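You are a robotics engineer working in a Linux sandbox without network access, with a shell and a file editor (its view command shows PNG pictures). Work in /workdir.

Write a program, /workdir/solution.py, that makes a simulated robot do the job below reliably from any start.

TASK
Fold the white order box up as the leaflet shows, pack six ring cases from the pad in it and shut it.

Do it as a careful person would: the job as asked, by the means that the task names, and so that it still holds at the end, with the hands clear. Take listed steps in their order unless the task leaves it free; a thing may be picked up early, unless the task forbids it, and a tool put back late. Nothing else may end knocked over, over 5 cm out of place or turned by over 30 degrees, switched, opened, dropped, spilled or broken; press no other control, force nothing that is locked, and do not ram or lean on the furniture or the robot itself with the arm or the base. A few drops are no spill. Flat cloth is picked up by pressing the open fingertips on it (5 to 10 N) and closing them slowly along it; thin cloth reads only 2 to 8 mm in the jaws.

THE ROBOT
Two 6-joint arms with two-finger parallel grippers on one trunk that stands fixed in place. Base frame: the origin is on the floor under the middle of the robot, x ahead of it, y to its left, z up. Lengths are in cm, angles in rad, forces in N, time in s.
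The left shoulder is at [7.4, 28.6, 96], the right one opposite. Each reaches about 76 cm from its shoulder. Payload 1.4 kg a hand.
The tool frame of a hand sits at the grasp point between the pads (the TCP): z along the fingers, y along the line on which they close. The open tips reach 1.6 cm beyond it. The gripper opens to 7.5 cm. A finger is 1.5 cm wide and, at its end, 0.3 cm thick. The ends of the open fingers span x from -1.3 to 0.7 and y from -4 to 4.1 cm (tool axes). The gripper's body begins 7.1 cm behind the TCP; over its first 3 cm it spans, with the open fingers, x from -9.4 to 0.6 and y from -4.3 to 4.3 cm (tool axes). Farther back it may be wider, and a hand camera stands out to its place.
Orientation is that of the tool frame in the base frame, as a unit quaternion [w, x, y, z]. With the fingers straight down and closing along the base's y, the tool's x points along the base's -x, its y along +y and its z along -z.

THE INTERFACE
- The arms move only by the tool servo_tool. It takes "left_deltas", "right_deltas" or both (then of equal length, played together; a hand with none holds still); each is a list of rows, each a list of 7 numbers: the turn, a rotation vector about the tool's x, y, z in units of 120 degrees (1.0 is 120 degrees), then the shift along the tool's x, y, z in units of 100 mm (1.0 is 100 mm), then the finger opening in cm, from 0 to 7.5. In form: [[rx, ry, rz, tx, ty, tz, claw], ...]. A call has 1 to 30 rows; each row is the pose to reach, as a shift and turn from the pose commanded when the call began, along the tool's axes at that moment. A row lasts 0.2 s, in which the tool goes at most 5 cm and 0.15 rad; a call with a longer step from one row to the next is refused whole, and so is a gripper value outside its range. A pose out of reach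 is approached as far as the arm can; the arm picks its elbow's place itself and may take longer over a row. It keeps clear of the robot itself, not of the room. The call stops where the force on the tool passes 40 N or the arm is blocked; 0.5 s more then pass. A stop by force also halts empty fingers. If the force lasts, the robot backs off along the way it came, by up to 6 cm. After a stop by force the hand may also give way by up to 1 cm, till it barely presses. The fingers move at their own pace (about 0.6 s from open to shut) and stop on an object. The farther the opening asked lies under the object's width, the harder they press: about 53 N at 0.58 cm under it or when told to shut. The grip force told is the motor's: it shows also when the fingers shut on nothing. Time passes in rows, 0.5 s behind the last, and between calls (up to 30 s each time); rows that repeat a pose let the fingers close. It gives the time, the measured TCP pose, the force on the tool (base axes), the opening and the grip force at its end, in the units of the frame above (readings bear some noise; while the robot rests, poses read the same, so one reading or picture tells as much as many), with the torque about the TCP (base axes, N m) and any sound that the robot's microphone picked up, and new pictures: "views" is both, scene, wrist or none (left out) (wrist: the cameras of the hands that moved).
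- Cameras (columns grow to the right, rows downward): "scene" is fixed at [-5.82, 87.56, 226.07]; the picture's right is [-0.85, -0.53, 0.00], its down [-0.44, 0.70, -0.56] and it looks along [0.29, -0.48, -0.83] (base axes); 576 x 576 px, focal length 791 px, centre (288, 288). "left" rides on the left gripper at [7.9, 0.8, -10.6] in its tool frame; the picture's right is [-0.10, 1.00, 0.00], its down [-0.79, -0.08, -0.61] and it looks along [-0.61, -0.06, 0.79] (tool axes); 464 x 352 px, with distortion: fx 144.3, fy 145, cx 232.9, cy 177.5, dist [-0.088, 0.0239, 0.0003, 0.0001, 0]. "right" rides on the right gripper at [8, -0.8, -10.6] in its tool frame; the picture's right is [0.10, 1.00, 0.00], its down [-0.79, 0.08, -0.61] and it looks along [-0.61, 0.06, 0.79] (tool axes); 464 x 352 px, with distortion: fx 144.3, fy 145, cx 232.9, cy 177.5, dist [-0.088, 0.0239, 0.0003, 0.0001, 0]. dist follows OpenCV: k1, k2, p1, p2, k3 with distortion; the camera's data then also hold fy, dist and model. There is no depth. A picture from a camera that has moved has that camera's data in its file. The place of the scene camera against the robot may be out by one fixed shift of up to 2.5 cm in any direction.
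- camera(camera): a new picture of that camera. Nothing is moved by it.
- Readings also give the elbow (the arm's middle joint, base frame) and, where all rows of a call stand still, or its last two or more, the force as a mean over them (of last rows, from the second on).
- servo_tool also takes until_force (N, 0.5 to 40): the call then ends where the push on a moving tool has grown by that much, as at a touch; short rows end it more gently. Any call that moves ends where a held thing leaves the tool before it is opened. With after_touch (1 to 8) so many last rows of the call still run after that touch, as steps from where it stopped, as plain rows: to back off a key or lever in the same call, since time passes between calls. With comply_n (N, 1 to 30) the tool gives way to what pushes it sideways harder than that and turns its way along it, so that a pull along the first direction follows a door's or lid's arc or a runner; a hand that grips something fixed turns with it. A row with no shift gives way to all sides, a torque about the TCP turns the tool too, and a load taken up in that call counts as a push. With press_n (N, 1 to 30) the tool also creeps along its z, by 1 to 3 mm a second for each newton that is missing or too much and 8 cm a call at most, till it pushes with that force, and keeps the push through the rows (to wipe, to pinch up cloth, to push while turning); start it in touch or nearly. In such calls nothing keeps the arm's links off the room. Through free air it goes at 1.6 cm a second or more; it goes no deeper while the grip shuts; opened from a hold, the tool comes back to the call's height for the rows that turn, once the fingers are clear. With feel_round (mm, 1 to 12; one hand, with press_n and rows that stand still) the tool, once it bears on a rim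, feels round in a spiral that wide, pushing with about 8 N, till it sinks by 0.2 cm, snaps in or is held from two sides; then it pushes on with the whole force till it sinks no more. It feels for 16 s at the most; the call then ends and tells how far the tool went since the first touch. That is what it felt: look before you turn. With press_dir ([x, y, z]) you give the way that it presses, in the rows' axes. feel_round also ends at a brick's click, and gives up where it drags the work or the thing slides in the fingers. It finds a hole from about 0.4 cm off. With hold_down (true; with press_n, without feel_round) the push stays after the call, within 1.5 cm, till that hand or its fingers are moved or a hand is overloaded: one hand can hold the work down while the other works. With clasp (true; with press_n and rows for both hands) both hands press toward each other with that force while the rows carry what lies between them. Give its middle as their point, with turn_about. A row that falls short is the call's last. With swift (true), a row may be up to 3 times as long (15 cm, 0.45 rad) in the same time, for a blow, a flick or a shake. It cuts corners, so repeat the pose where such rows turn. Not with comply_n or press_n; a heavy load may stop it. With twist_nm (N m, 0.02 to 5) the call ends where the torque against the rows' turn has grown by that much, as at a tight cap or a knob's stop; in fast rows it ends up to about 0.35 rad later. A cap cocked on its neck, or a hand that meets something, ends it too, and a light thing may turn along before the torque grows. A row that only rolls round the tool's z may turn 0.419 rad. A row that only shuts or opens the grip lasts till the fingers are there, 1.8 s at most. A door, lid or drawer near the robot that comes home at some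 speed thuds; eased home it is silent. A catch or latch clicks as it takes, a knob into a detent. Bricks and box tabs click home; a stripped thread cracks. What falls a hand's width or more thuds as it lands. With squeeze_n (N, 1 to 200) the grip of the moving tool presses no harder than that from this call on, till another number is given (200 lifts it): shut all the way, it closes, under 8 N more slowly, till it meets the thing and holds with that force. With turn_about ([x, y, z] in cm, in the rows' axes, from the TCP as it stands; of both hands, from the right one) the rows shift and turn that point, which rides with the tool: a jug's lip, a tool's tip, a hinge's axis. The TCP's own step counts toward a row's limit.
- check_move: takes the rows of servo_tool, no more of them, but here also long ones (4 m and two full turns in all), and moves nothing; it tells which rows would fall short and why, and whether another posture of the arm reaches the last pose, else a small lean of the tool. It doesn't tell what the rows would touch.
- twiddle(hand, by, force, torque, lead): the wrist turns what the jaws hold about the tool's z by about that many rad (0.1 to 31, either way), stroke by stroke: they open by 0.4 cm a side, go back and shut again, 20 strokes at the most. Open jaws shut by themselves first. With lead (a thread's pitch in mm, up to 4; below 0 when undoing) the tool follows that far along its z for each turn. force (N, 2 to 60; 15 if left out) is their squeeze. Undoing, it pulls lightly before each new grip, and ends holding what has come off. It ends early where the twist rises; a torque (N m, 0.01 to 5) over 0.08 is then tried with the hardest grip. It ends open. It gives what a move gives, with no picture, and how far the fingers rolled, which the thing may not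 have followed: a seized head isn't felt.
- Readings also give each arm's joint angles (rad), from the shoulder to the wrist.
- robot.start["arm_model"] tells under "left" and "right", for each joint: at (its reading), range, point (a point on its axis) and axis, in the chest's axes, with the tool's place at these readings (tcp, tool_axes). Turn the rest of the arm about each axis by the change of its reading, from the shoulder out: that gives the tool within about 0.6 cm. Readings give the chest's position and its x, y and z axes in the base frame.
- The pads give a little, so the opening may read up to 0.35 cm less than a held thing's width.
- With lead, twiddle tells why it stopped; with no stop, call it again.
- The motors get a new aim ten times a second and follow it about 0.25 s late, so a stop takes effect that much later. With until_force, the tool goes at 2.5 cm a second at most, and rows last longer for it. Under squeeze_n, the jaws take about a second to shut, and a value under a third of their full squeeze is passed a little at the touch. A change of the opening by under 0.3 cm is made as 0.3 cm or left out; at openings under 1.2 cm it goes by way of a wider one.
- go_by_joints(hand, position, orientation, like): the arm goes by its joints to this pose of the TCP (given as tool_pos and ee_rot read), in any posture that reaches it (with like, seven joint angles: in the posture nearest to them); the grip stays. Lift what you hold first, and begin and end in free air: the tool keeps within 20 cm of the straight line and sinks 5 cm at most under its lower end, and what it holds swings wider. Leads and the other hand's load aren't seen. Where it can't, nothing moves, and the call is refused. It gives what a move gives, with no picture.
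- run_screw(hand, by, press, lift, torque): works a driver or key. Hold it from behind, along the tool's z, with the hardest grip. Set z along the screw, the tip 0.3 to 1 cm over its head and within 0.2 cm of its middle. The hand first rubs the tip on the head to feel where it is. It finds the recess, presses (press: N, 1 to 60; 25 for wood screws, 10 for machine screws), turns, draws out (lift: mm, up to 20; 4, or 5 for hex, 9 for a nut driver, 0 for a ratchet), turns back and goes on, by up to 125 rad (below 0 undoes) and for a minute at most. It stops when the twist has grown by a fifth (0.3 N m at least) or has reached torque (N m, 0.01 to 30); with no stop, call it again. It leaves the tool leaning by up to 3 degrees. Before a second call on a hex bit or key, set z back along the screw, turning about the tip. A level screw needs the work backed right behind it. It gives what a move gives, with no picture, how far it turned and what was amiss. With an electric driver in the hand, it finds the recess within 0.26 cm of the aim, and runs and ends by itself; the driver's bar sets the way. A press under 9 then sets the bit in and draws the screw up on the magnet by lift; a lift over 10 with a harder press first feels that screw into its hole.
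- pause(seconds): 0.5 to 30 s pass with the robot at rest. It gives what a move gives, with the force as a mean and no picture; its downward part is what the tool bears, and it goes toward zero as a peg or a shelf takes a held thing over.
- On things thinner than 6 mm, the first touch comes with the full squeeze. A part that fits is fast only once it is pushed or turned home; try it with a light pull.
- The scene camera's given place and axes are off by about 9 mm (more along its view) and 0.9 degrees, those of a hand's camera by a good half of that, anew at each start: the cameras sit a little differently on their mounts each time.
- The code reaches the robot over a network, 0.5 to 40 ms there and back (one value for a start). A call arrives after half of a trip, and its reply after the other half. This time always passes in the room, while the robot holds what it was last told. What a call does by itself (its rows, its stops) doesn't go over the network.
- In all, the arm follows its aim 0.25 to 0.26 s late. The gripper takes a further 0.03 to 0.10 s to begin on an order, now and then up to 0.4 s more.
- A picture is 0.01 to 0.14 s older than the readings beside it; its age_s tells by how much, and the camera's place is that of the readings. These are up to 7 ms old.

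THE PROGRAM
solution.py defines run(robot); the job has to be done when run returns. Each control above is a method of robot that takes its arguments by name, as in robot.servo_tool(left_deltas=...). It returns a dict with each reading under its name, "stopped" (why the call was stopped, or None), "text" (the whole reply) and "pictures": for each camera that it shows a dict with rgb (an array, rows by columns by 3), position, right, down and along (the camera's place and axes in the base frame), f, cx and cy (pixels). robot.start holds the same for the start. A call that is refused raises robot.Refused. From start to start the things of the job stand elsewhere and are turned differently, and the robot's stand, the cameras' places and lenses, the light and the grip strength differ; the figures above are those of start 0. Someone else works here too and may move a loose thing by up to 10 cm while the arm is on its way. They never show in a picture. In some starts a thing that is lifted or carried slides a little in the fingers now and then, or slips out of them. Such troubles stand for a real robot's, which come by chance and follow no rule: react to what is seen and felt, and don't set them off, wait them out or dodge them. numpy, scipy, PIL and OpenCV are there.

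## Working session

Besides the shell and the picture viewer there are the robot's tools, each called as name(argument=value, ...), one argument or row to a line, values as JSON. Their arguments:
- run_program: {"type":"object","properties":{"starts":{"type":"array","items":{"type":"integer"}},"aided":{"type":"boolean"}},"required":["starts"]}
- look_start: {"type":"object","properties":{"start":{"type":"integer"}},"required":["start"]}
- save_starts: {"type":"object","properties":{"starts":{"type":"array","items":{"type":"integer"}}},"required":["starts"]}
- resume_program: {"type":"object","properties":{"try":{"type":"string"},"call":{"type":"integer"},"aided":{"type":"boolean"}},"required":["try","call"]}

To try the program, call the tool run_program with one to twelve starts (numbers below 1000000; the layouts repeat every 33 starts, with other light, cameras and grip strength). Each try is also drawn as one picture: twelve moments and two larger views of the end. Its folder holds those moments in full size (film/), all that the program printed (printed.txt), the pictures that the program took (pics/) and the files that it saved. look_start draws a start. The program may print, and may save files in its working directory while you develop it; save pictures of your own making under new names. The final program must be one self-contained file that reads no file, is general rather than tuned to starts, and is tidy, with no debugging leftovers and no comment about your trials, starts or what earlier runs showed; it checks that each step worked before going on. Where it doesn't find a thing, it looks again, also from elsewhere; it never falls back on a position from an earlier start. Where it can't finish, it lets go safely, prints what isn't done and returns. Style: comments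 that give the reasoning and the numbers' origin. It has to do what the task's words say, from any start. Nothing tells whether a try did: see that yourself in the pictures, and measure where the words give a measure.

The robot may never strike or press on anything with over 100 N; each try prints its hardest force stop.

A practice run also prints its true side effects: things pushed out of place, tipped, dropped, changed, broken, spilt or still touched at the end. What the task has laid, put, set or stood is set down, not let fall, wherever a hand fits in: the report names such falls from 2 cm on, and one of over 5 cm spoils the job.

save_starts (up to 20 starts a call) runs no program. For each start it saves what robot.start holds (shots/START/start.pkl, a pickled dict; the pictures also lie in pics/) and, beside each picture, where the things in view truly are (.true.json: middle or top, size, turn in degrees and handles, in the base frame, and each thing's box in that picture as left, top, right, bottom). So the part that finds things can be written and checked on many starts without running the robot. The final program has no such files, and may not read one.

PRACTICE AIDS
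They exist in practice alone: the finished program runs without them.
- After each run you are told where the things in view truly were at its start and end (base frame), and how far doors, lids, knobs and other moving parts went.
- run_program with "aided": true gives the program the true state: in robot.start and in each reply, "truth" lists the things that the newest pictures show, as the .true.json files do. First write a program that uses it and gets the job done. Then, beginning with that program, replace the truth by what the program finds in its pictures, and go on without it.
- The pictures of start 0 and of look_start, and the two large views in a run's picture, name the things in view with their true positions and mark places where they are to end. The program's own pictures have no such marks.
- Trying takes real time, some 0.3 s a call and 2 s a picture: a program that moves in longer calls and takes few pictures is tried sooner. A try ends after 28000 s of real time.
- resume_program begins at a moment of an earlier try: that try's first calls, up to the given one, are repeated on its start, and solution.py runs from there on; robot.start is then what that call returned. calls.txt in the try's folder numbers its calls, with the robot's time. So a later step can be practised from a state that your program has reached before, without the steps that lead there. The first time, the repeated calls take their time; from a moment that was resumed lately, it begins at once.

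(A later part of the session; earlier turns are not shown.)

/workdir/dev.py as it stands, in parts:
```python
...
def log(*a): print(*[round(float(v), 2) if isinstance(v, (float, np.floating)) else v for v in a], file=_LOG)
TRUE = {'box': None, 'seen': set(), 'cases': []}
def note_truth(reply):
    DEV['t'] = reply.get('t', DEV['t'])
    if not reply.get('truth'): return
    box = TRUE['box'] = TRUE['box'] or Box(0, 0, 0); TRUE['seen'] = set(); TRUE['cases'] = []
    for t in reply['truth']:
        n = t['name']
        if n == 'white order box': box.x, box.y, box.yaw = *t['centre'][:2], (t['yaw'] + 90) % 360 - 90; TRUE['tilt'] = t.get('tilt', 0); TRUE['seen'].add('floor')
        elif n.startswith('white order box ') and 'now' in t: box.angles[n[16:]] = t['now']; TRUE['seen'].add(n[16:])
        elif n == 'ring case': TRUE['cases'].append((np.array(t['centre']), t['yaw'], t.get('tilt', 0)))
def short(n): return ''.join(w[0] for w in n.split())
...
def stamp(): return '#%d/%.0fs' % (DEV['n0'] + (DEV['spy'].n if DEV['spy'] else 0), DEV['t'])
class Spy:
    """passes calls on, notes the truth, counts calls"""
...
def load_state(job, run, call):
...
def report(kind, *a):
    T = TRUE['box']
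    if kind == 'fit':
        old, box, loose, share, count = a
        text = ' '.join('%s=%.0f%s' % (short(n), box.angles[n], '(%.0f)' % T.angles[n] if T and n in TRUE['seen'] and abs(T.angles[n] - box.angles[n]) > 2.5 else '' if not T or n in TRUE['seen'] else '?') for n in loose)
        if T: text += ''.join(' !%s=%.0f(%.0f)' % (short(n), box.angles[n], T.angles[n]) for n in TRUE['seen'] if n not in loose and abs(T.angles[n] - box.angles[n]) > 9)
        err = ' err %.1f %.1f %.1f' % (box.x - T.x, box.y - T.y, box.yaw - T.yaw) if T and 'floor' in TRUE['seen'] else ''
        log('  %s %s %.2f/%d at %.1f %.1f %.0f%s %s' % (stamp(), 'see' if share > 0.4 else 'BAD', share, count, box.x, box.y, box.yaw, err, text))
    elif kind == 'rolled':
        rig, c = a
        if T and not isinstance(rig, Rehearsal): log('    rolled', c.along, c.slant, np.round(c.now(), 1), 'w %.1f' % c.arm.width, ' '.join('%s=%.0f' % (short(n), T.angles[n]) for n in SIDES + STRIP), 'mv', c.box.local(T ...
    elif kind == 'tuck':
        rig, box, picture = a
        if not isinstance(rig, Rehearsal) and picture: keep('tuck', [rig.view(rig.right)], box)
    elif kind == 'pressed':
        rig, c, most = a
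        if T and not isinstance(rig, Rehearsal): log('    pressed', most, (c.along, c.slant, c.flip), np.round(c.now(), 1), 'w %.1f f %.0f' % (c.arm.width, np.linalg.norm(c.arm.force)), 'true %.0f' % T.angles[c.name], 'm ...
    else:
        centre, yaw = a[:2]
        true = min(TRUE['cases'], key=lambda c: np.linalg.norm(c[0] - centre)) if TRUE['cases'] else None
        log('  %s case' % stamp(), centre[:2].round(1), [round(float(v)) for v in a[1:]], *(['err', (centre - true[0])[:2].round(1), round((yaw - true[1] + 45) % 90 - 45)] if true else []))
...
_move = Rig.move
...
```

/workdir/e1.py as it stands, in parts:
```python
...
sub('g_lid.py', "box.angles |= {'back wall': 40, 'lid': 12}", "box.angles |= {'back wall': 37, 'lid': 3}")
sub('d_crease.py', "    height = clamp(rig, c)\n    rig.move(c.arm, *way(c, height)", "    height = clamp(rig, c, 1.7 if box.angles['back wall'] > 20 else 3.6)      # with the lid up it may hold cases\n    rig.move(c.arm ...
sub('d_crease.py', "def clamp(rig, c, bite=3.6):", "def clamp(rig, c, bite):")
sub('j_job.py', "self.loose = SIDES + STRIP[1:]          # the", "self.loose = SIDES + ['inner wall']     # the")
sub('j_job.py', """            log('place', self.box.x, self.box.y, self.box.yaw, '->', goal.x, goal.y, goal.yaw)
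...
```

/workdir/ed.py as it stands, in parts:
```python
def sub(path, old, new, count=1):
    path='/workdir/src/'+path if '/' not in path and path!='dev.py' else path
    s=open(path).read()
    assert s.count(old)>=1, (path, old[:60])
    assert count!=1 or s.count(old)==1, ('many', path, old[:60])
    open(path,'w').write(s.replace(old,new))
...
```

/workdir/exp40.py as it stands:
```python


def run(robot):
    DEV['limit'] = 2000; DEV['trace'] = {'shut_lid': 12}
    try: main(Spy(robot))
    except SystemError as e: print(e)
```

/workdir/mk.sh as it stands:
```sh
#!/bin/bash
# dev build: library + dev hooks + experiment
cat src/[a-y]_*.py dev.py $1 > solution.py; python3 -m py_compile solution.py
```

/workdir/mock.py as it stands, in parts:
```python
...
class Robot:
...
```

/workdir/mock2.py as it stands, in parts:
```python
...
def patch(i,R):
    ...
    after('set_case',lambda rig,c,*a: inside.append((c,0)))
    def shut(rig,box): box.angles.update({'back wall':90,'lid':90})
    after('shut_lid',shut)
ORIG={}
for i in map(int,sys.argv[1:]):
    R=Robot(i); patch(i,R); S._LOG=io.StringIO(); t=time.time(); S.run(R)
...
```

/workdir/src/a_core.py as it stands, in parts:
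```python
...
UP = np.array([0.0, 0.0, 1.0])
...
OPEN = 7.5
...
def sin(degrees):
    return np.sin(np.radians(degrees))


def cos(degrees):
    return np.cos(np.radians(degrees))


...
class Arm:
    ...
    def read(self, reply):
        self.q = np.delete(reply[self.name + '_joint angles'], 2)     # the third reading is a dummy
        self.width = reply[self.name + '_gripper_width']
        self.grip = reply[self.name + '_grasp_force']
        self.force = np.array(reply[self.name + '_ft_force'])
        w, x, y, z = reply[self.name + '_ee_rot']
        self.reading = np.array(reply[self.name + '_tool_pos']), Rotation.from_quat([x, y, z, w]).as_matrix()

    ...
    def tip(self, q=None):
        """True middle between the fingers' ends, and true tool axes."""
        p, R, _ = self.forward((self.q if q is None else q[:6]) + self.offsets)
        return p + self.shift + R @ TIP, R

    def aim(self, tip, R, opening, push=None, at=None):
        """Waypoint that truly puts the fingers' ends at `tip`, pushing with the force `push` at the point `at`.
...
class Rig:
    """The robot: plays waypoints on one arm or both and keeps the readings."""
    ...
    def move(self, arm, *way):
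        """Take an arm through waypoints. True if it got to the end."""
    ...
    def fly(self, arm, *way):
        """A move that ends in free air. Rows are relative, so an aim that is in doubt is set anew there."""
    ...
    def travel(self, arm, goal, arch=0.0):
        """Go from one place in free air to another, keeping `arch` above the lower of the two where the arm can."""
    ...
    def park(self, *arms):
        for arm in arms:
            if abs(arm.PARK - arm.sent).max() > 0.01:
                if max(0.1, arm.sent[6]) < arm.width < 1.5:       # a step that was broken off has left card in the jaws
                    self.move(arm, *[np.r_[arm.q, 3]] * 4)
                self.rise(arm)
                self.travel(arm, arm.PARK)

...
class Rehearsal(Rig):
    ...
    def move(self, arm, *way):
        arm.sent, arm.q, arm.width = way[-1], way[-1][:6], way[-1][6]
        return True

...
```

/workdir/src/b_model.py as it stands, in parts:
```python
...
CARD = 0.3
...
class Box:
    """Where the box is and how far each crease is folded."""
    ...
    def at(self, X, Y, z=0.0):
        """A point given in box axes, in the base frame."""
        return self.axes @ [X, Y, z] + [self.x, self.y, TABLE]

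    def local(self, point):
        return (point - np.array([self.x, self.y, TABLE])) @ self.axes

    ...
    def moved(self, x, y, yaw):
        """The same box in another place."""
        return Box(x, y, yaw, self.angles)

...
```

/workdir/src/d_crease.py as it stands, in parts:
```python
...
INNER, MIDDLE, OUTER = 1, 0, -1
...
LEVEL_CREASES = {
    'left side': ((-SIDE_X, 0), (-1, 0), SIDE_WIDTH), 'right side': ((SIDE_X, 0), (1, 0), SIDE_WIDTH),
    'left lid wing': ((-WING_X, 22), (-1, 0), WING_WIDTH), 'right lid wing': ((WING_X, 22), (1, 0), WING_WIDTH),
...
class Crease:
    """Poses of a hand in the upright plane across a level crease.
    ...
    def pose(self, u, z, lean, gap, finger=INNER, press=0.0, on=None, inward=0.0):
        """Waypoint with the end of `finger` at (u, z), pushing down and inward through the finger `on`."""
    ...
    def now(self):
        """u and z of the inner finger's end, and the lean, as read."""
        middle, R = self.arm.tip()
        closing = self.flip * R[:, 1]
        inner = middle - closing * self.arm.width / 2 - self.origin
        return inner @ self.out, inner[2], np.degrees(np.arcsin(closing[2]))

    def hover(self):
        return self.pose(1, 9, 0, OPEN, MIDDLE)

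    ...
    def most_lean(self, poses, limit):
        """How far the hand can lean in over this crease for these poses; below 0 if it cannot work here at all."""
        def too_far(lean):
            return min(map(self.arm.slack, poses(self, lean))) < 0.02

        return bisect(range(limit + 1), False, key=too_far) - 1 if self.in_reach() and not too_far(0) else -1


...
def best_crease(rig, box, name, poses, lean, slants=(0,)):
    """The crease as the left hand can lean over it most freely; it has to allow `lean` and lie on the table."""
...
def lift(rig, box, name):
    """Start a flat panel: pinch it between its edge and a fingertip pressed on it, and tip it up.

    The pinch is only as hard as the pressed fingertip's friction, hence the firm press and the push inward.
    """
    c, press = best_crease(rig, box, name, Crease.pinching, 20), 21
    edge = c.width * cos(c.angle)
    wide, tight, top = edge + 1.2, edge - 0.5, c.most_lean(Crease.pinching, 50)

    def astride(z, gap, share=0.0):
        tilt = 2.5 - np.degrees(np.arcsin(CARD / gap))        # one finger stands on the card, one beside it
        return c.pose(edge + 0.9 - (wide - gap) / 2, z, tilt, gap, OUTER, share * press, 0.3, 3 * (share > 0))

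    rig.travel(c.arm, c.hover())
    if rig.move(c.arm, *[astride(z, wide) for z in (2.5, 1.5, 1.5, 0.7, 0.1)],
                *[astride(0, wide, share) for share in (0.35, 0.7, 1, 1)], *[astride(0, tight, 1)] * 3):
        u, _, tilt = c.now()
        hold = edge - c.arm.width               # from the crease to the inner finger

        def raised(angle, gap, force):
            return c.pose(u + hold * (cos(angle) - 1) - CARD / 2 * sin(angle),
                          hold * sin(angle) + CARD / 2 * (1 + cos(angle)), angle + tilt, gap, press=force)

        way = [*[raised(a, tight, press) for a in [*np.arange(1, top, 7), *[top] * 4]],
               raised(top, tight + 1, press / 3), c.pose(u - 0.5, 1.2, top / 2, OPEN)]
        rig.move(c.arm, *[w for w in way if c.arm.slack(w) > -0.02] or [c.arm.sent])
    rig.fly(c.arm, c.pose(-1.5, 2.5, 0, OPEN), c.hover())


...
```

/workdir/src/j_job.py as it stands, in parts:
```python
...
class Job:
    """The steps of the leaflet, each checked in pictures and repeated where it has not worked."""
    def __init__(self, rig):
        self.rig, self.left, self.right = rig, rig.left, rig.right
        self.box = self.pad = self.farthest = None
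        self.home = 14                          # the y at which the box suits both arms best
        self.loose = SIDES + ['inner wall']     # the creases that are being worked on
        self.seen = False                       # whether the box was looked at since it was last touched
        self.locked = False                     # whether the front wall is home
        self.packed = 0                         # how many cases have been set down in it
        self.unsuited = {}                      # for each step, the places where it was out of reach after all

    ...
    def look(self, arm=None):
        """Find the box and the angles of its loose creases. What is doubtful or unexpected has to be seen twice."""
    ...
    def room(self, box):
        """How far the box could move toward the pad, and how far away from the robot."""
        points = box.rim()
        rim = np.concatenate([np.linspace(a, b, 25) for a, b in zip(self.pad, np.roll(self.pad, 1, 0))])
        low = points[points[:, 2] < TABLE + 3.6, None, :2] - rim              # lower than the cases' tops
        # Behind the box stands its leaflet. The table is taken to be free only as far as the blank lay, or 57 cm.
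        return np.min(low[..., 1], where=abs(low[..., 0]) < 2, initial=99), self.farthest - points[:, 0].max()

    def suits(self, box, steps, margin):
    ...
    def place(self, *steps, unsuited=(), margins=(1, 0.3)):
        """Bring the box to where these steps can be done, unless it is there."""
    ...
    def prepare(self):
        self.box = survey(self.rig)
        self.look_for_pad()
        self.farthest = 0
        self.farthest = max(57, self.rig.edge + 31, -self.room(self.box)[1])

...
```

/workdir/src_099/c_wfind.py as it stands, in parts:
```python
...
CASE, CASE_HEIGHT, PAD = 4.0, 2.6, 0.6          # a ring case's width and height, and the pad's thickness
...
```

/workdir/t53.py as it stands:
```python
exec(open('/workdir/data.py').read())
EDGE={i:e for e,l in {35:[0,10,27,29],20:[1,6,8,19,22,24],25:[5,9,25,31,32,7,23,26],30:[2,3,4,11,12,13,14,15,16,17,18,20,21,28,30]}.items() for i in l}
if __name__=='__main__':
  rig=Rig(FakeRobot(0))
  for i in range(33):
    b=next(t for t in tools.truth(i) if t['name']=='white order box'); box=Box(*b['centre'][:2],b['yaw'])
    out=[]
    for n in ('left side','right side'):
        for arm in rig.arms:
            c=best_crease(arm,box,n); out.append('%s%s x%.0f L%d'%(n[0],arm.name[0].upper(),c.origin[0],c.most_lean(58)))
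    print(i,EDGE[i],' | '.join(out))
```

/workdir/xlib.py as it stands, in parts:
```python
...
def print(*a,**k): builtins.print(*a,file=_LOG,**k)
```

```bash
cd /workdir && sed -n 476,482p runs/098_start98/calls.txt && cat > exp45.py <<'EOF'


def lift2(rig, box, name, dtilt=0.0, du=0.0, press=21, step=1):
    c = best_crease(rig, box, name, Crease.pinching, 20)
    edge = c.width * cos(c.angle)
    wide, tight, top = edge + 1.2, edge - 0.5, c.most_lean(Crease.pinching, 50)
    log('lift2', name, dtilt, du, press, 'crease', c.along, c.flip, c.slant, 'top', top, 'q', c.pose(0, 0.3, 0, 4)[:6].round(2))
    def astride(z, gap, share=0.0):
        tilt = 2.5 + dtilt - np.degrees(np.arcsin(CARD / gap))
        return c.pose(du + edge + 0.9 - (wide - gap) / 2, z, tilt, gap, OUTER, share * press, 0.3, 3 * (share > 0))
    def go(tag, *way):
        ok = _move(rig, c.arm, *way); T = TRUE['box']
        log('   ', tag, np.round(c.now(), 2), 'w %.2f g %.0f' % (c.arm.width, c.arm.grip), 'F', c.arm.force.round(), 'true %.1f' % T.angles[name], 'lid %.1f bw %.1f' % (T.angles['lid'], T.angles['back wall']), 'mv', box.local(T.at(0, 0))[:2].round(2), 'tilt %.0f' % TRUE.get('tilt', 0), '' if ok else 'STOP')
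        return ok
    rig.travel(c.arm, c.hover())
    go('down', *[astride(z, wide) for z in (2.5, 1.5, 1.5, 0.7, 0.1)])
    go('press', *[astride(0, wide, share) for share in (0.35, 0.7, 1, 1)])
    go('pinch', *[astride(0, tight, 1)] * 3)
    u, _, tilt = c.now()
    hold = edge - c.arm.width
    def raised(angle, gap, force):
        return c.pose(u + hold * (cos(angle) - 1) - CARD / 2 * sin(angle), hold * sin(angle) + CARD / 2 * (1 + cos(angle)), angle + tilt, gap, press=force)
    way = [raised(a, tight, press) for a in [*np.arange(1, top, 7), *[top] * 4]]
    for i in range(0, len(way), 2): go('tip', *way[i:i + 2])
    go('off', raised(top, tight + 1, press / 3), c.pose(u - 0.5, 1.2, top / 2, OPEN))
    rig.fly(c.arm, c.pose(-1.5, 2.5, 0, OPEN), c.hover())
    return TRUE['box'].angles[name]


def run(robot):
    job = Job(Rig(Spy(robot))); load_state(job, '098_start98', 478)
    log('offsets', np.degrees(job.left.offsets).round(1), job.left.shift.round(2))
    for dtilt in (0, -2, 2):
        job.seen = False; job.look()
        if lift2(job.rig, job.box, 'lid flap', dtilt) > 12: break
EOF
./mk.sh exp45.py
```

```text
476 683.0 s check_move
477 683.2 s check_move
478 683.3 s check_move
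479 683.4 s check_move
480 684.9 s servo_tool
481 688.1 s servo_tool
482 691.9 s servo_tool
```

resume_program(
  try="098_start98",
  call=478,
  aided=true,
)

```text
start 98: the program ran to its end; ended at 710 s after 27 calls; force stops 0; side effects: none; picture: runs/099_start98/film.png
truly, at the start (base frame, cm): white order box middle [39.9, 22.5, 75.1], turned 18.0 degrees; ring case middle [42.0, -10.2, 76.9], turned 117.0 degrees; white order box inside top [39.8, 22.7, 75.3], turned 18.0 degrees; ring case middle [49.9, -6.9, 76.9], turned 115.0 degrees; ring case middle [31.1, -6.0, 76.9], turned 116.0 degrees; ring case middle [39.0, -2.8, 76.9], turned 113.0 degrees; ring case middle [34.2, -13.4, 76.9], turned 109.0 degrees; ring case middle [46.8, 0.5, 76.9], turned 108.0 degrees; white order box left front ear middle [31.1, 8.5, 75.1], turned to -0.0 degrees (shut 90.0, open 0.0); white order box left side middle [27.9, 18.7, 75.1], turned to 0.0 degrees (shut 90.0, open 0.0); white order box front wall middle [43.1, 12.4, 75.1], turned to -0.0 degrees (shut 90.0, open 0.0); white order box wall top middle [44.0, 9.8, 75.1], turned to 0.0 degrees (shut 90.0, open 0.0); white order box inner wall middle [44.8, 7.1, 75.1], turned to 0.0 degrees (shut 90.0, open 0.0); white order box left back ear middle [24.7, 28.8, 75.1], turned to 0.0 degrees (shut 90.0, open 0.0); pad middle [40.5, -6.5, 75.3], turned 112.0 degrees; white order box back wall middle [36.7, 32.7, 75.1], turned to -0.0 degrees (shut 90.0, open 0.0)
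truly, at the end (base frame, cm): white order box middle [39.3, 15.5, 75.1], turned -8.0 degrees; ring case middle [42.0, -10.2, 76.9], turned 117.0 degrees; white order box inside top [39.3, 15.7, 75.3], turned -8.0 degrees; ring case middle [49.9, -6.9, 76.9], turned 115.0 degrees; ring case middle [31.1, -6.0, 76.9], turned 116.0 degrees; ring case middle [39.1, -2.7, 76.9], turned 113.0 degrees; ring case middle [34.2, -13.4, 76.9], turned 109.0 degrees; ring case middle [46.8, 0.5, 76.9], turned 108.0 degrees; white order box lid flap middle [43.4, 45.5, 75.9], turned to 21.8 degrees (shut 90.0, open 0.0); white order box lid middle [42.1, 36.1, 75.2], turned to -0.0 degrees (shut 90.0, open 0.0); white order box left lid wing middle [30.7, 38.0, 75.2], turned to 0.5 degrees (shut 90.0, open 0.0); white order box right lid wing middle [53.6, 34.8, 75.2], turned to 0.6 degrees (shut 90.0, open 0.0); white order box back wall middle [40.7, 26.1, 75.2], turned to 0.0 degrees (shut 90.0, open 0.0); white order box left back ear middle [33.0, 24.0, 77.6], turned to 95.6 degrees (shut 90.0, open 0.0); white order box right back ear middle [47.7, 22.2, 77.7], turned to 90.8 degrees (shut 90.0, open 0.0); pink mould half middle [37.5, -30.0, 75.8], turned -84.0 degrees
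truly, parts that move: white order box left front ear turns from 90 (shut) to 0 (open) degrees: -0 at the start, -12.6 to 170.6 on the way, 89.6 at the end; white order box left side turns from 90 (shut) to 0 (open) degrees: 0 at the start, 0 to 142.2 on the way, 89.5 at the end; white order box front wall turns from 90 (shut) to 0 (open) degrees: -0 at the start, -1.2 to 90.8 on the way, 89.5 at the end; white order box wall top turns from 90 (shut) to 0 (open) degrees: 0 at the start, -0.4 to 80.2 on the way, 78.6 at the end; white order box inner wall turns from 90 (shut) to 0 (open) degrees: 0 at the start, 0 to 130.7 on the way, 100.4 at the end; white order box left back ear turns from 90 (shut) to 0 (open) degrees: 0 at the start, -12.9 to 172 on the way, 95.6 at the end; white order box back wall turns from 90 (shut) to 0 (open) degrees: -0 at the start, -0.7 to 0.3 on the way, 0 at the end; white order box lid turns from 90 (shut) to 0 (open) degrees: -0 at the start, -0.2 to -0 on the way, -0 at the end
```

```bash
cd /workdir; grep -v resync runs/099_start98/log.txt | cut -c1-150
```

```text
offsets [-0.3 -0.1  0.5 -0.3  0.7  0.3] [ 0.08 -0.17  0.09]
  #492/694s see 0.64/538 at 39.4 16.0 -8 err 0.1 -0.0 0.5 lbe=96 rbe=90 llw=5? rlw=1? lf=2?
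lift2 lid flap 0 0.0 21 crease 3.5 1 0 top 50 q [-0.4   0.77  1.63  0.74  1.56 -0.54]
    down [-0.34  0.29 -0.56] w 5.21 g 0 F [-3.  0.  1.] true 0.0 lid -0.0 bw 0.0 mv [-0.11  0.  ] tilt 0 
    press [-0.52  0.01 -1.67] w 5.17 g 0 F [ 0.  4. 22.] true 0.2 lid -0.1 bw 0.0 mv [-0.09 -0.09] tilt 0 
    pinch [ 0.16 -0.01 -3.13] w 3.69 g 12 F [ 0.  2. 22.] true 0.2 lid -0.1 bw -0.1 mv [-0.05 -0.39] tilt 0 
    tip [0.27 0.1  4.56] w 3.69 g 12 F [ 3.  2. 20.] true 7.4 lid -0.1 bw -0.0 mv [-0.05 -0.39] tilt 0 
    tip [ 0.09  0.17 17.99] w 3.68 g 12 F [ 2.  2. 23.] true 21.0 lid -0.1 bw -0.0 mv [-0.05 -0.39] tilt 0 
    tip [-0.02  0.26 31.61] w 3.64 g 9 F [ 1.  3. 21.] true 34.6 lid -0.1 bw -0.0 mv [-0.05 -0.39] tilt 0 
    tip [-0.24  0.23 45.17] w 3.63 g 9 F [ 1.  2. 21.] true 48.3 lid -0.1 bw 0.0 mv [-0.05 -0.39] tilt 0 
    tip [-0.24  0.23 45.17] w 3.63 g 10 F [ 2.  1. 21.] true 48.3 lid -0.1 bw 0.0 mv [-0.05 -0.39] tilt 0 
    tip [-0.24  0.23 45.17] w 3.63 g 8 F [ 1.  2. 22.] true 48.3 lid -0.1 bw 0.0 mv [-0.05 -0.39] tilt 0 
    off [-0.55  0.75 25.25] w 7.47 g 0 F [ 2.  0. -2.] true 21.8 lid -0.0 bw 0.0 mv [-0.04 -0.49] tilt 0 
```

```bash
cd /workdir && python3 - <<'EOF'
s=open('exp45.py').read()
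s=s.replace("""    go('down', *[astride(z, wide) for z in (2.5, 1.5, 1.5, 0.7, 0.1)])
    go('press', *[astride(0, wide, share) for share in (0.35, 0.7, 1, 1)])
    go('pinch', *[astride(0, tight, 1)] * 3)
""","""    go('pinch', *[astride(z, wide) for z in (2.5, 1.5, 1.5, 0.7, 0.1)], *[astride(0, wide, share) for share in (0.35, 0.7, 1, 1)], *[astride(0, tight, 1)] * 3)
""").replace("for dtilt in (0, -2, 2):","for dtilt in (0, 0, 0):").replace("for i in range(0, len(way), 2): go('tip', *way[i:i + 2])","go('tip', *way)")
open('exp46.py','w').write(s)
EOF
./mk.sh exp46.py
```

```text
(no output)
```

resume_program(
  try="098_start98",
  call=478,
  aided=true,
)

```text
start 98: the program ran to its end; ended at 704 s after 18 calls; force stops 0; side effects: none; picture: runs/100_start98/film.png
truly, at the start (base frame, cm): white order box middle [39.9, 22.5, 75.1], turned 18.0 degrees; ring case middle [42.0, -10.2, 76.9], turned 117.0 degrees; white order box inside top [39.8, 22.7, 75.3], turned 18.0 degrees; ring case middle [49.9, -6.9, 76.9], turned 115.0 degrees; ring case middle [31.1, -6.0, 76.9], turned 116.0 degrees; ring case middle [39.0, -2.8, 76.9], turned 113.0 degrees; ring case middle [34.2, -13.4, 76.9], turned 109.0 degrees; ring case middle [46.8, 0.5, 76.9], turned 108.0 degrees; white order box left front ear middle [31.1, 8.5, 75.1], turned to -0.0 degrees (shut 90.0, open 0.0); white order box left side middle [27.9, 18.7, 75.1], turned to 0.0 degrees (shut 90.0, open 0.0); white order box front wall middle [43.1, 12.4, 75.1], turned to -0.0 degrees (shut 90.0, open 0.0); white order box wall top middle [44.0, 9.8, 75.1], turned to 0.0 degrees (shut 90.0, open 0.0); white order box inner wall middle [44.8, 7.1, 75.1], turned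 to 0.0 degrees (shut 90.0, open 0.0); white order box left back ear middle [24.7, 28.8, 75.1], turned to 0.0 degrees (shut 90.0, open 0.0); pad middle [40.5, -6.5, 75.3], turned 112.0 degrees; white order box back wall middle [36.7, 32.7, 75.1], turned to -0.0 degrees (shut 90.0, open 0.0)
truly, at the end (base frame, cm): white order box middle [39.3, 15.6, 75.1], turned -8.0 degrees; ring case middle [42.0, -10.2, 76.9], turned 117.0 degrees; white order box inside top [39.3, 15.7, 75.3], turned -8.0 degrees; ring case middle [49.9, -6.9, 76.9], turned 115.0 degrees; ring case middle [31.1, -6.0, 76.9], turned 116.0 degrees; ring case middle [39.1, -2.7, 76.9], turned 113.0 degrees; ring case middle [34.2, -13.4, 76.9], turned 109.0 degrees; ring case middle [46.8, 0.5, 76.9], turned 108.0 degrees; white order box lid flap middle [43.5, 45.5, 75.9], turned to 20.6 degrees (shut 90.0, open 0.0); white order box lid middle [42.1, 36.1, 75.2], turned to -0.0 degrees (shut 90.0, open 0.0); white order box left lid wing middle [30.7, 38.0, 75.2], turned to 0.5 degrees (shut 90.0, open 0.0); white order box right lid wing middle [53.7, 34.8, 75.2], turned to 0.6 degrees (shut 90.0, open 0.0); white order box back wall middle [40.8, 26.1, 75.2], turned to 0.0 degrees (shut 90.0, open 0.0); white order box left back ear middle [33.0, 24.1, 77.6], turned to 95.5 degrees (shut 90.0, open 0.0); white order box right back ear middle [47.7, 22.2, 77.7], turned to 90.8 degrees (shut 90.0, open 0.0); pink mould half middle [37.5, -30.0, 75.8], turned -84.0 degrees
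truly, parts that move: white order box left front ear turns from 90 (shut) to 0 (open) degrees: -0 at the start, -0 to -0 on the way, -0 at the end; white order box left side turns from 90 (shut) to 0 (open) degrees: 0 at the start, 0 to 89.5 on the way, 89.5 at the end; white order box front wall turns from 90 (shut) to 0 (open) degrees: -0 at the start, -0 to 89.5 on the way, 89.5 at the end; white order box wall top turns from 90 (shut) to 0 (open) degrees: 0 at the start, 0 to 78.6 on the way, 78.6 at the end; white order box inner wall turns from 90 (shut) to 0 (open) degrees: 0 at the start, 0 to 100.4 on the way, 100.4 at the end; white order box left back ear turns from 90 (shut) to 0 (open) degrees: 0 at the start, 0 to 95.7 on the way, 95.5 at the end; white order box back wall turns from 90 (shut) to 0 (open) degrees: -0 at the start, -0 to 0.1 on the way, 0 at the end; white order box left lid wing turns from 90 (shut) to 0 (open) degrees: 0.5 at the start, 0.5 to 0.5 on the way, 0.5 at the end
```

```bash
cd /workdir; grep -v resync runs/100_start98/log.txt | cut -c1-150
```

```text
offsets [-0.3 -0.1  0.5 -0.3  0.7  0.3] [ 0.08 -0.17  0.09]
  #490/692s see 0.62/543 at 39.4 16.0 -8 err 0.1 -0.0 0.4 lbe=96 rbe=90 llw=4? rlw=1? lf=2?
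lift2 lid flap 0 0.0 21 crease 3.5 1 0 top 50 q [-0.4   0.77  1.63  0.74  1.56 -0.54]
    pinch [ 0.19  0.04 -3.11] w 3.73 g 15 F [ 1.  3. 21.] true 0.5 lid -0.1 bw 0.1 mv [-0.05 -0.38] tilt 0 
    tip [-0.26  0.22 45.61] w 3.64 g 9 F [ 0.  2. 21.] true 49.1 lid -0.2 bw 0.1 mv [-0.05 -0.38] tilt 0 
    off [-0.38  0.66 25.11] w 7.47 g 0 F [-0. -0. -2.] true 20.6 lid -0.0 bw 0.0 mv [-0.05 -0.38] tilt 0 
```

```bash
cd /workdir && grep -n "resync\|STOP\|lift lid\|carry\|DONE" runs/098_start98/log.txt | sed -n '/DONE turning/,/stand lid/p' | cut -c1-120 | tail -32; python3 - <<'EOF'
s=open('exp46.py').read()
s=s[:s.index('def run(')]+'''def run(robot):
    job = Job(Rig(Spy(robot)))
    best = None
    with open('/workdir/runs/098_start98/states.pkl', 'rb') as f:
        while True:
            try: n, state = pickle.load(f)
            except EOFError: break
            if n <= 478: best = state
    for a, v in zip(job.rig.arms, best['arms']): a.offsets, a.shift, a.mount, a.sent = v
    job.rig.edge, job.pad, job.farthest, job.home, job.box = best['edge'], best['pad'], best['far'], best['home'], Box(*best['box'])
    job.loose = best['loose']; job.locked = True; L = job.left
    log('box', job.box.x, job.box.y, job.box.yaw, 'q-sent', np.degrees(L.q - L.sent[:6]).round(2))
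    lift2(job.rig, job.box, 'lid flap', 0)
    log('q-sent at hover', np.degrees(L.q - L.sent[:6]).round(2), (L.tip()[0] - L.tip(L.sent)[0]).round(2))
    hover = L.sent; job.rig.move(L, L.aim(L.tip()[0] + 3 * UP, L.tip()[1], OPEN)); L.lost = True; job.rig.fly(L, L.sent); job.rig.move(L, hover)
    log('after resync    ', np.degrees(L.q - L.sent[:6]).round(2), (L.tip()[0] - L.tip(L.sent)[0]).round(2))
'''
open('exp47.py','w').write(s)
EOF
./mk.sh exp47.py
```

```text
109:   resync left [-0.01  0.01 -0.01  0.01 -0.   -0.  ] 972.6
111:DONE creasing the lid #668/980s
113:#676/986s carry
116:#697/1010s carry
119:#718/1033s carry
122:#739/1057s carry
125:#760/1081s carry
128:#782/1106s carry
131:#804/1130s carry
134:#825/1154s carry
137:#847/1178s carry
140:#868/1202s carry
145:#900/1236s carry
148:#921/1259s carry
151:#943/1284s carry
154:#964/1307s carry
157:#986/1332s carry
160:#1007/1356s carry
163:#1028/1379s carry
166:#1049/1403s carry
169:#1070/1426s carry
172:#1093/1452s carry
177:#1125/1486s carry
180:#1146/1509s carry
183:#1167/1534s carry
186:#1188/1556s carry
189:#1209/1580s carry
192:#1230/1602s carry
195:#1251/1626s carry
198:#1272/1648s carry
201:#1293/1671s carry
204:#1314/1694s carry
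```

resume_program(
  try="098_start98",
  call=478,
  aided=true,
)

```text
start 98: the program ran to its end; ended at 697 s after 10 calls; force stops 0; side effects: none; picture: runs/101_start98/film.png
truly, at the start (base frame, cm): white order box middle [39.9, 22.5, 75.1], turned 18.0 degrees; ring case middle [42.0, -10.2, 76.9], turned 117.0 degrees; white order box inside top [39.8, 22.7, 75.3], turned 18.0 degrees; ring case middle [49.9, -6.9, 76.9], turned 115.0 degrees; ring case middle [31.1, -6.0, 76.9], turned 116.0 degrees; ring case middle [39.0, -2.8, 76.9], turned 113.0 degrees; ring case middle [34.2, -13.4, 76.9], turned 109.0 degrees; ring case middle [46.8, 0.5, 76.9], turned 108.0 degrees; white order box left front ear middle [31.1, 8.5, 75.1], turned to -0.0 degrees (shut 90.0, open 0.0); white order box left side middle [27.9, 18.7, 75.1], turned to 0.0 degrees (shut 90.0, open 0.0); white order box front wall middle [43.1, 12.4, 75.1], turned to -0.0 degrees (shut 90.0, open 0.0); white order box wall top middle [44.0, 9.8, 75.1], turned to 0.0 degrees (shut 90.0, open 0.0); white order box inner wall middle [44.8, 7.1, 75.1], turned to 0.0 degrees (shut 90.0, open 0.0); white order box left back ear middle [24.7, 28.8, 75.1], turned to 0.0 degrees (shut 90.0, open 0.0); pad middle [40.5, -6.5, 75.3], turned 112.0 degrees; white order box back wall middle [36.7, 32.7, 75.1], turned to -0.0 degrees (shut 90.0, open 0.0)
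truly, at the end (base frame, cm): white order box middle [39.2, 15.4, 75.1], turned -8.0 degrees; ring case middle [42.0, -10.2, 76.9], turned 117.0 degrees; white order box inside top [39.2, 15.6, 75.3], turned -8.0 degrees; ring case middle [49.9, -6.9, 76.9], turned 115.0 degrees; ring case middle [31.1, -6.0, 76.9], turned 116.0 degrees; ring case middle [39.1, -2.7, 76.9], turned 113.0 degrees; ring case middle [34.2, -13.4, 76.9], turned 109.0 degrees; ring case middle [46.8, 0.5, 76.9], turned 108.0 degrees; white order box lid flap middle [43.4, 45.5, 75.2], turned to 0.2 degrees (shut 90.0, open 0.0); white order box lid middle [42.1, 35.9, 75.1], turned to -0.0 degrees (shut 90.0, open 0.0); white order box left lid wing middle [30.6, 37.8, 75.2], turned to 0.6 degrees (shut 90.0, open 0.0); white order box right lid wing middle [53.6, 34.6, 75.2], turned to 0.6 degrees (shut 90.0, open 0.0); white order box back wall middle [40.7, 25.9, 75.2], turned to 0.0 degrees (shut 90.0, open 0.0); white order box left back ear middle [32.9, 23.9, 77.6], turned to 95.5 degrees (shut 90.0, open 0.0); pink mould half middle [37.5, -30.0, 75.8], turned -84.0 degrees; white order box right back ear middle [47.7, 22.1, 77.7], turned to 90.7 degrees (shut 90.0, open 0.0)
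truly, parts that move: white order box left front ear turns from 90 (shut) to 0 (open) degrees: -0 at the start, -0 to -0 on the way, -0 at the end; white order box left side turns from 90 (shut) to 0 (open) degrees: 0 at the start, 0 to 0 on the way, 0 at the end; white order box front wall turns from 90 (shut) to 0 (open) degrees: -0 at the start, -0 to -0 on the way, -0 at the end; white order box wall top turns from 90 (shut) to 0 (open) degrees: 0 at the start, 0 to 0 on the way, 0 at the end; white order box inner wall turns from 90 (shut) to 0 (open) degrees: 0 at the start, 0 to 0 on the way, 0 at the end; white order box left back ear turns from 90 (shut) to 0 (open) degrees: 0 at the start, 0 to 95.7 on the way, 95.5 at the end; white order box back wall turns from 90 (shut) to 0 (open) degrees: -0 at the start, -0 to -0 on the way, 0 at the end; white order box left lid wing turns from 90 (shut) to 0 (open) degrees: 0.5 at the start, 0.5 to 0.6 on the way, 0.6 at the end
```

```bash
cd /workdir && cat runs/101_start98/log.txt | cut -c1-150
```

```text
box 39.43 16.07 -7.42 q-sent [ 0.11 -0.57  0.69 -0.46 -0.27 -0.11]
lift2 lid flap 0 0.0 21 crease 3.5 1 0 top 50 q [-0.4   0.77  1.63  0.74  1.56 -0.54]
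    pinch [ 0.13  0.03 -3.14] w 3.58 g 6 F [-0.  3. 21.] true 1.1 lid -0.3 bw -0.0 mv [-0.15 -0.6 ] tilt 0 
    tip [-0.17  0.21 45.48] w 3.35 g 0 F [ 2.  1. 20.] true 0.2 lid -0.1 bw 0.0 mv [-0.15 -0.6 ] tilt 0 
    off [-0.3   0.62 25.29] w 7.45 g 0 F [ 0. -1. -0.] true 0.2 lid -0.0 bw 0.0 mv [-0.14 -0.7 ] tilt 0 
q-sent at hover [-0.58  0.76  0.06 -0.45  0.16 -0.66] [-0.17  0.44 -0.51]
   resync left [-0.    0.01  0.   -0.    0.    0.  ] 696.4
after resync     [-0.18 -0.22 -0.34  0.06  0.28 -0.14] [0.12 0.28 0.27]
```

```bash
cd /workdir && python3 - <<'EOF'
s=open('exp47.py').read()
s=s.replace("""    u, _, tilt = c.now()
    hold""","""    if c.arm.grip < 11:
        u, z, tilt = c.now(); tight -= 0.3
        go('more', *[c.pose(u, CARD, tilt + 3, gap, press=press) for gap in (tight + 0.3, tight + 0.3, tight, tight)])
    u, _, tilt = c.now()
    hold""")
s=s[:s.index("    log('q-sent at hover'")]
open('exp47.py','w').write(s)
EOF
./mk.sh exp47.py
```

```text
(no output)
```

resume_program(
  try="098_start98",
  call=478,
  aided=true,
)

```text
start 98: the program ran to its end; ended at 696 s after 7 calls; force stops 0; side effects: none; picture: runs/102_start98/film.png
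truly, at the start (base frame, cm): white order box middle [39.9, 22.5, 75.1], turned 18.0 degrees; ring case middle [42.0, -10.2, 76.9], turned 117.0 degrees; white order box inside top [39.8, 22.7, 75.3], turned 18.0 degrees; ring case middle [49.9, -6.9, 76.9], turned 115.0 degrees; ring case middle [31.1, -6.0, 76.9], turned 116.0 degrees; ring case middle [39.0, -2.8, 76.9], turned 113.0 degrees; ring case middle [34.2, -13.4, 76.9], turned 109.0 degrees; ring case middle [46.8, 0.5, 76.9], turned 108.0 degrees; white order box left front ear middle [31.1, 8.5, 75.1], turned to -0.0 degrees (shut 90.0, open 0.0); white order box left side middle [27.9, 18.7, 75.1], turned to 0.0 degrees (shut 90.0, open 0.0); white order box front wall middle [43.1, 12.4, 75.1], turned to -0.0 degrees (shut 90.0, open 0.0); white order box wall top middle [44.0, 9.8, 75.1], turned to 0.0 degrees (shut 90.0, open 0.0); white order box inner wall middle [44.8, 7.1, 75.1], turned to 0.0 degrees (shut 90.0, open 0.0); white order box left back ear middle [24.7, 28.8, 75.1], turned to 0.0 degrees (shut 90.0, open 0.0); pad middle [40.5, -6.5, 75.3], turned 112.0 degrees; white order box back wall middle [36.7, 32.7, 75.1], turned to -0.0 degrees (shut 90.0, open 0.0)
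truly, at the end (base frame, cm): white order box middle [39.2, 15.5, 75.1], turned -8.0 degrees; ring case middle [42.0, -10.2, 76.9], turned 117.0 degrees; white order box inside top [39.2, 15.6, 75.3], turned -8.0 degrees; ring case middle [49.9, -6.9, 76.9], turned 115.0 degrees; ring case middle [31.1, -6.0, 76.9], turned 116.0 degrees; ring case middle [39.1, -2.7, 76.9], turned 113.0 degrees; ring case middle [34.2, -13.4, 76.9], turned 109.0 degrees; ring case middle [46.8, 0.5, 76.9], turned 108.0 degrees; white order box lid flap middle [43.5, 45.4, 75.9], turned to 22.2 degrees (shut 90.0, open 0.0); white order box lid middle [42.1, 36.0, 75.2], turned to -0.0 degrees (shut 90.0, open 0.0); white order box left lid wing middle [30.7, 37.9, 75.2], turned to 0.6 degrees (shut 90.0, open 0.0); white order box right lid wing middle [53.6, 34.6, 75.2], turned to 0.6 degrees (shut 90.0, open 0.0); white order box back wall middle [40.7, 26.0, 75.2], turned to 0.0 degrees (shut 90.0, open 0.0); white order box left back ear middle [32.9, 24.0, 77.6], turned to 95.5 degrees (shut 90.0, open 0.0); white order box right back ear middle [47.7, 22.1, 77.7], turned to 90.7 degrees (shut 90.0, open 0.0); pink mould half middle [37.5, -30.0, 75.8], turned -84.0 degrees
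truly, parts that move: white order box left front ear turns from 90 (shut) to 0 (open) degrees: -0 at the start, -0 to -0 on the way, -0 at the end; white order box left side turns from 90 (shut) to 0 (open) degrees: 0 at the start, 0 to 0 on the way, 0 at the end; white order box front wall turns from 90 (shut) to 0 (open) degrees: -0 at the start, -0 to -0 on the way, -0 at the end; white order box wall top turns from 90 (shut) to 0 (open) degrees: 0 at the start, 0 to 0 on the way, 0 at the end; white order box inner wall turns from 90 (shut) to 0 (open) degrees: 0 at the start, 0 to 0 on the way, 0 at the end; white order box left back ear turns from 90 (shut) to 0 (open) degrees: 0 at the start, 0 to 95.7 on the way, 95.5 at the end; white order box back wall turns from 90 (shut) to 0 (open) degrees: -0 at the start, -0 to -0 on the way, 0 at the end; white order box left lid wing turns from 90 (shut) to 0 (open) degrees: 0.5 at the start, 0.5 to 0.6 on the way, 0.6 at the end
```

```bash
cd /workdir && cat runs/102_start98/log.txt | cut -c1-150
```

```text
box 39.43 16.07 -7.42 q-sent [ 0.11 -0.57  0.69 -0.46 -0.27 -0.11]
lift2 lid flap 0 0.0 21 crease 3.5 1 0 top 50 q [-0.4   0.77  1.63  0.74  1.56 -0.54]
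    pinch [ 0.13  0.03 -3.14] w 3.58 g 6 F [-0.  3. 21.] true 1.1 lid -0.3 bw -0.0 mv [-0.15 -0.6 ] tilt 0 
    more [ 0.25  0.06 -0.19] w 3.54 g 23 F [ 0.  1. 20.] true 3.1 lid -0.1 bw 0.0 mv [-0.15 -0.6 ] tilt 0 
    tip [-0.36  0.32 47.87] w 3.51 g 21 F [ 1.  0. 23.] true 51.6 lid -0.1 bw 0.0 mv [-0.14 -0.7 ] tilt 0 
    off [-0.4   0.67 25.04] w 7.50 g 0 F [ 1. -1. -1.] true 22.2 lid -0.0 bw 0.0 mv [-0.15 -0.6 ] tilt 0 
```

```bash
cd /workdir
cat > e2.py <<'EOF'
from ed import sub, between
sub('d_crease.py', """                *[astride(0, wide, share) for share in (0.35, 0.7, 1, 1)], *[astride(0, tight, 1)] * 3):
        u, _, tilt = c.now()
""", """                *[astride(0, wide, share) for share in (0.3, 0.6, 0.85, 0.85)], *[astride(0, tight, 0.85)] * 3):
        if c.arm.grip < 16:                     # the outer finger bore a part of the press: pinch again with it raised
            u, _, tilt = c.now()
            rig.move(c.arm, *[c.pose(u, CARD, tilt + 3, tight - more, press=press) for more in (0, 0, 0.3, 0.3)])
            tight -= 0.3
        report('pinched', rig, c)
        u, _, tilt = c.now()
""")
sub('dev.py', "    elif kind == 'tuck':", """    elif kind == 'pinched':
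        rig, c = a
        if T and not isinstance(rig, Rehearsal): log('    pinched', np.round(c.now(), 1), 'w %.1f g %.0f' % (c.arm.width, c.arm.grip), 'true %.0f' % T.angles[c.name])
    elif kind == 'tuck':""")
sub('dev.py', "        elif n == 'ring case':", """        elif n == 'pad':
            if 'pad' in TRUE and np.linalg.norm(TRUE['pad'] - t['centre']) > 0.7: log('   PAD MOVED', stamp(), (t['centre'] - TRUE['pad']).round(1)); del TRUE['pad']
            TRUE.setdefault('pad', np.array(t['centre']))
        elif n == 'ring case':""")
sub('j_job.py', """        self.seen = False
        try:
            step(self.rig, self.box, **options)""", """        if self.room(self.box)[0] < -0.3:       # the box has crept up to the pad
            with suppress(OutOfReach):
                self.place(partial(step, **options))
        self.seen = False
        try:
            step(self.rig, self.box, **options)""")
EOF
python3 e2.py && ./mk.sh exp40.py && export OMP_NUM_THREADS=1 OPENBLAS_NUM_THREADS=1 && sed -i "s/    def shut(rig,box): box.angles.update({'back wall':90,'lid':90})/    def shut(rig,box): box.angles.update({'back wall':90,'lid':90}); inside.clear()/" mock2.py && (timeout 560 python3 mock2.py 6 14 15 29 32 0 10 27 17 1 2 3 4 5 7 8 > tmp/m1.txt 2>&1 & timeout 560 python3 mock2.py 9 11 12 13 16 18 19 20 21 22 23 24 25 26 28 30 31 > tmp/m2.txt 2>&1; wait); cat tmp/m1.txt tmp/m2.txt | cut -c1-150
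```

```text
6 e 20 cpu 25 t 730 checks 157 cannot 1 41 26 0|41 26 0|40 27 8|40 13 -8
14 e 30 cpu 21 t 782 checks 179 cannot 2 41 30 8|41 30 8|40 30 0|41 20 0|41 18 -8|36 17 0
15 e 30 cpu 22 t 733 checks 148 cannot 1 41 25 -8|41 25 -8|41 26 8|40 13 -8
29 e 35 cpu 32 t 814 checks 248 cannot 3 44 28 16|44 28 16|43 27 0|43 17 0|44 15 -8|40 17 -16|40 14 0
32 e 25 cpu 21 t 749 checks 159 cannot 2 41 28 0|41 28 0|41 27 8|41 20 0|40 17 -8
Setback in raising the sides: every place for the box is out of reach.
Setback in raising the sides: every place for the box is out of reach.
Setback in raising the sides: every place for the box is out of reach.
Not done: raising the sides, turning the ears in, locking the front wall, creasing the lid, raising the back wall, packing, shutting the lid.
0 e 35 cpu 163 t 8 checks 1238 cannot 0 
10 e 35 cpu 44 t 810 checks 287 cannot 3 44 24 16|44 24 16|43 22 0|43 11 0|43 11 -16|43 11 0|40 12 -16|43 10 0
27 e 35 cpu 50 t 800 checks 322 cannot 3 43 21 -32|43 21 -32|43 20 8|43 11 0|43 11 -16|43 11 0|40 11 -16|43 8 0
17 e 30 cpu 20 t 754 checks 168 cannot 0 42 14 0|42 14 0|42 14 0|42 14 0|40 11 -8|41 4 0
1 e 20 cpu 24 t 732 checks 158 cannot 1 41 23 0|41 23 0|42 23 8|40 11 -8
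2 e 30 cpu 19 t 695 checks 136 cannot 0 41 20 8|41 20 8|40 11 -8
3 e 30 cpu 18 t 690 checks 141 cannot 0 41 15 8|41 15 8|40 11 -8|41 4 0
4 e 30 cpu 17 t 694 checks 141 cannot 0 41 17 8|41 17 8|40 11 -8|41 4 0
5 e 25 cpu 22 t 723 checks 152 cannot 1 41 23 0|41 23 0|41 22 8|40 11 -8
7 e 25 cpu 20 t 704 checks 150 cannot 1 41 14 0|40 11 -8|41 4 0
8 e 20 cpu 19 t 710 checks 146 cannot 0 41 14 0|41 14 0|40 11 -8|41 4 0
9 e 25 cpu 18 t 701 checks 146 cannot 0 41 14 0|41 14 0|40 11 -8|41 4 0
11 e 30 cpu 17 t 697 checks 141 cannot 0 41 14 8|41 14 8|40 11 -8|41 4 0
12 e 30 cpu 18 t 707 checks 150 cannot 0 42 14 0|42 14 0|40 11 -8|41 4 0
13 e 30 cpu 18 t 706 checks 150 cannot 0 42 14 0|42 14 0|40 11 -8|41 4 0
16 e 30 cpu 16 t 696 checks 141 cannot 0 41 16 8|41 16 8|40 11 -8|41 4 0
18 e 30 cpu 18 t 704 checks 154 cannot 0 42 14 0|42 14 0|40 11 -8|41 4 0
19 e 20 cpu 23 t 728 checks 159 cannot 1 41 21 0|41 21 0|44 21 0|40 11 -8
20 e 30 cpu 19 t 697 checks 136 cannot 0 41 22 8|41 22 8|40 11 -8
21 e 30 cpu 18 t 704 checks 154 cannot 0 42 14 0|42 14 0|40 11 -8|41 4 0
22 e 20 cpu 17 t 703 checks 143 cannot 0 41 19 0|41 19 0|40 11 -8|41 6 0
23 e 25 cpu 17 t 696 checks 146 cannot 0 41 14 0|41 14 0|40 11 -8|41 4 0
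24 e 20 cpu 19 t 715 checks 150 cannot 1 41 21 0|41 21 0|41 20 8|40 11 -8
25 e 25 cpu 16 t 698 checks 146 cannot 0 41 14 0|41 14 0|40 11 -8|41 4 0
26 e 25 cpu 17 t 697 checks 146 cannot 0 41 14 0|41 14 0|40 11 -8|41 4 0
28 e 30 cpu 18 t 704 checks 150 cannot 0 42 14 0|42 14 0|40 11 -8|41 4 0
30 e 30 cpu 18 t 705 checks 154 cannot 0 42 14 0|42 14 0|40 11 -8|41 4 0
31 e 25 cpu 17 t 702 checks 141 cannot 0 41 17 0|41 17 0|40 11 -8|41 5 0
```

```bash
cd /workdir && export OMP_NUM_THREADS=1 OPENBLAS_NUM_THREADS=1 && cat > t90.py <<'EOF'
import sys, io, numpy as np
from functools import partial
sys.argv=sys.argv[:1]
exec(open('mock2.py').read().split('for i in map')[0])
i=0; R=Robot(i); patch(i,R); S._LOG=io.StringIO(); job=S.Job(S.Rig(R)); job.prepare(); job.rig.park(*job.rig.arms)
print(job.box.x,job.box.y,job.box.yaw,job.farthest,job.rig.edge,job.pad.round(0).tolist())
for yaw in (-32,-24,-16,0,16,24,32):
  out=[]
  for x in (41.5,43,44.5,46):
    least = 14 - job.room(job.box.moved(x, 14, yaw))[0] + 4.01
    for y in sorted({max(y,least) for y in (8,14)})[-1:]:
      b=job.box.moved(x,y,yaw); r=''
      for m in (1,0.3):
        for st in (partial(S.overbend,name='left side'),partial(S.overbend,name='right side'),partial(S.lift,name='inner wall')):
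            r+='+' if job.suits(b,[st],m) else '-'
        r+=' '
      out+=['%.1f,%.0f %s'%(x,y,r)]
  print(yaw,' | '.join(out))
EOF
python3 t90.py
```

```text
51.7 14.9 22.0 70.01031855403608 33.5 [[42.0, -28.0], [52.0, -40.0], [71.0, -24.0], [61.0, -12.0]]
-32 41.5,14 --- +-+  | 43.0,14 +-+ +-+  | 44.5,14 --- +-+  | 46.0,14 --- --- 
-24 41.5,14 --+ --+  | 43.0,14 --+ +-+  | 44.5,14 +-+ +-+  | 46.0,14 +-+ +-+ 
-16 41.5,14 --+ --+  | 43.0,14 --+ --+  | 44.5,14 +-+ +-+  | 46.0,14 +-+ +-+ 
0 41.5,14 -++ -++  | 43.0,14 -+- -++  | 44.5,14 --- -+-  | 46.0,14 --- +-- 
16 41.5,14 -+- -+-  | 43.0,14 -+- -+-  | 44.5,14 ++- ++-  | 46.0,14 ++- ++- 
24 41.5,14 -+- -++  | 43.0,14 -+- ++-  | 44.5,14 ++- ++-  | 46.0,14 ++- ++- 
32 41.5,14 -+- ++-  | 43.0,14 ++- ++-  | 44.5,14 ++- ++-  | 46.0,14 ++- ++- 
```

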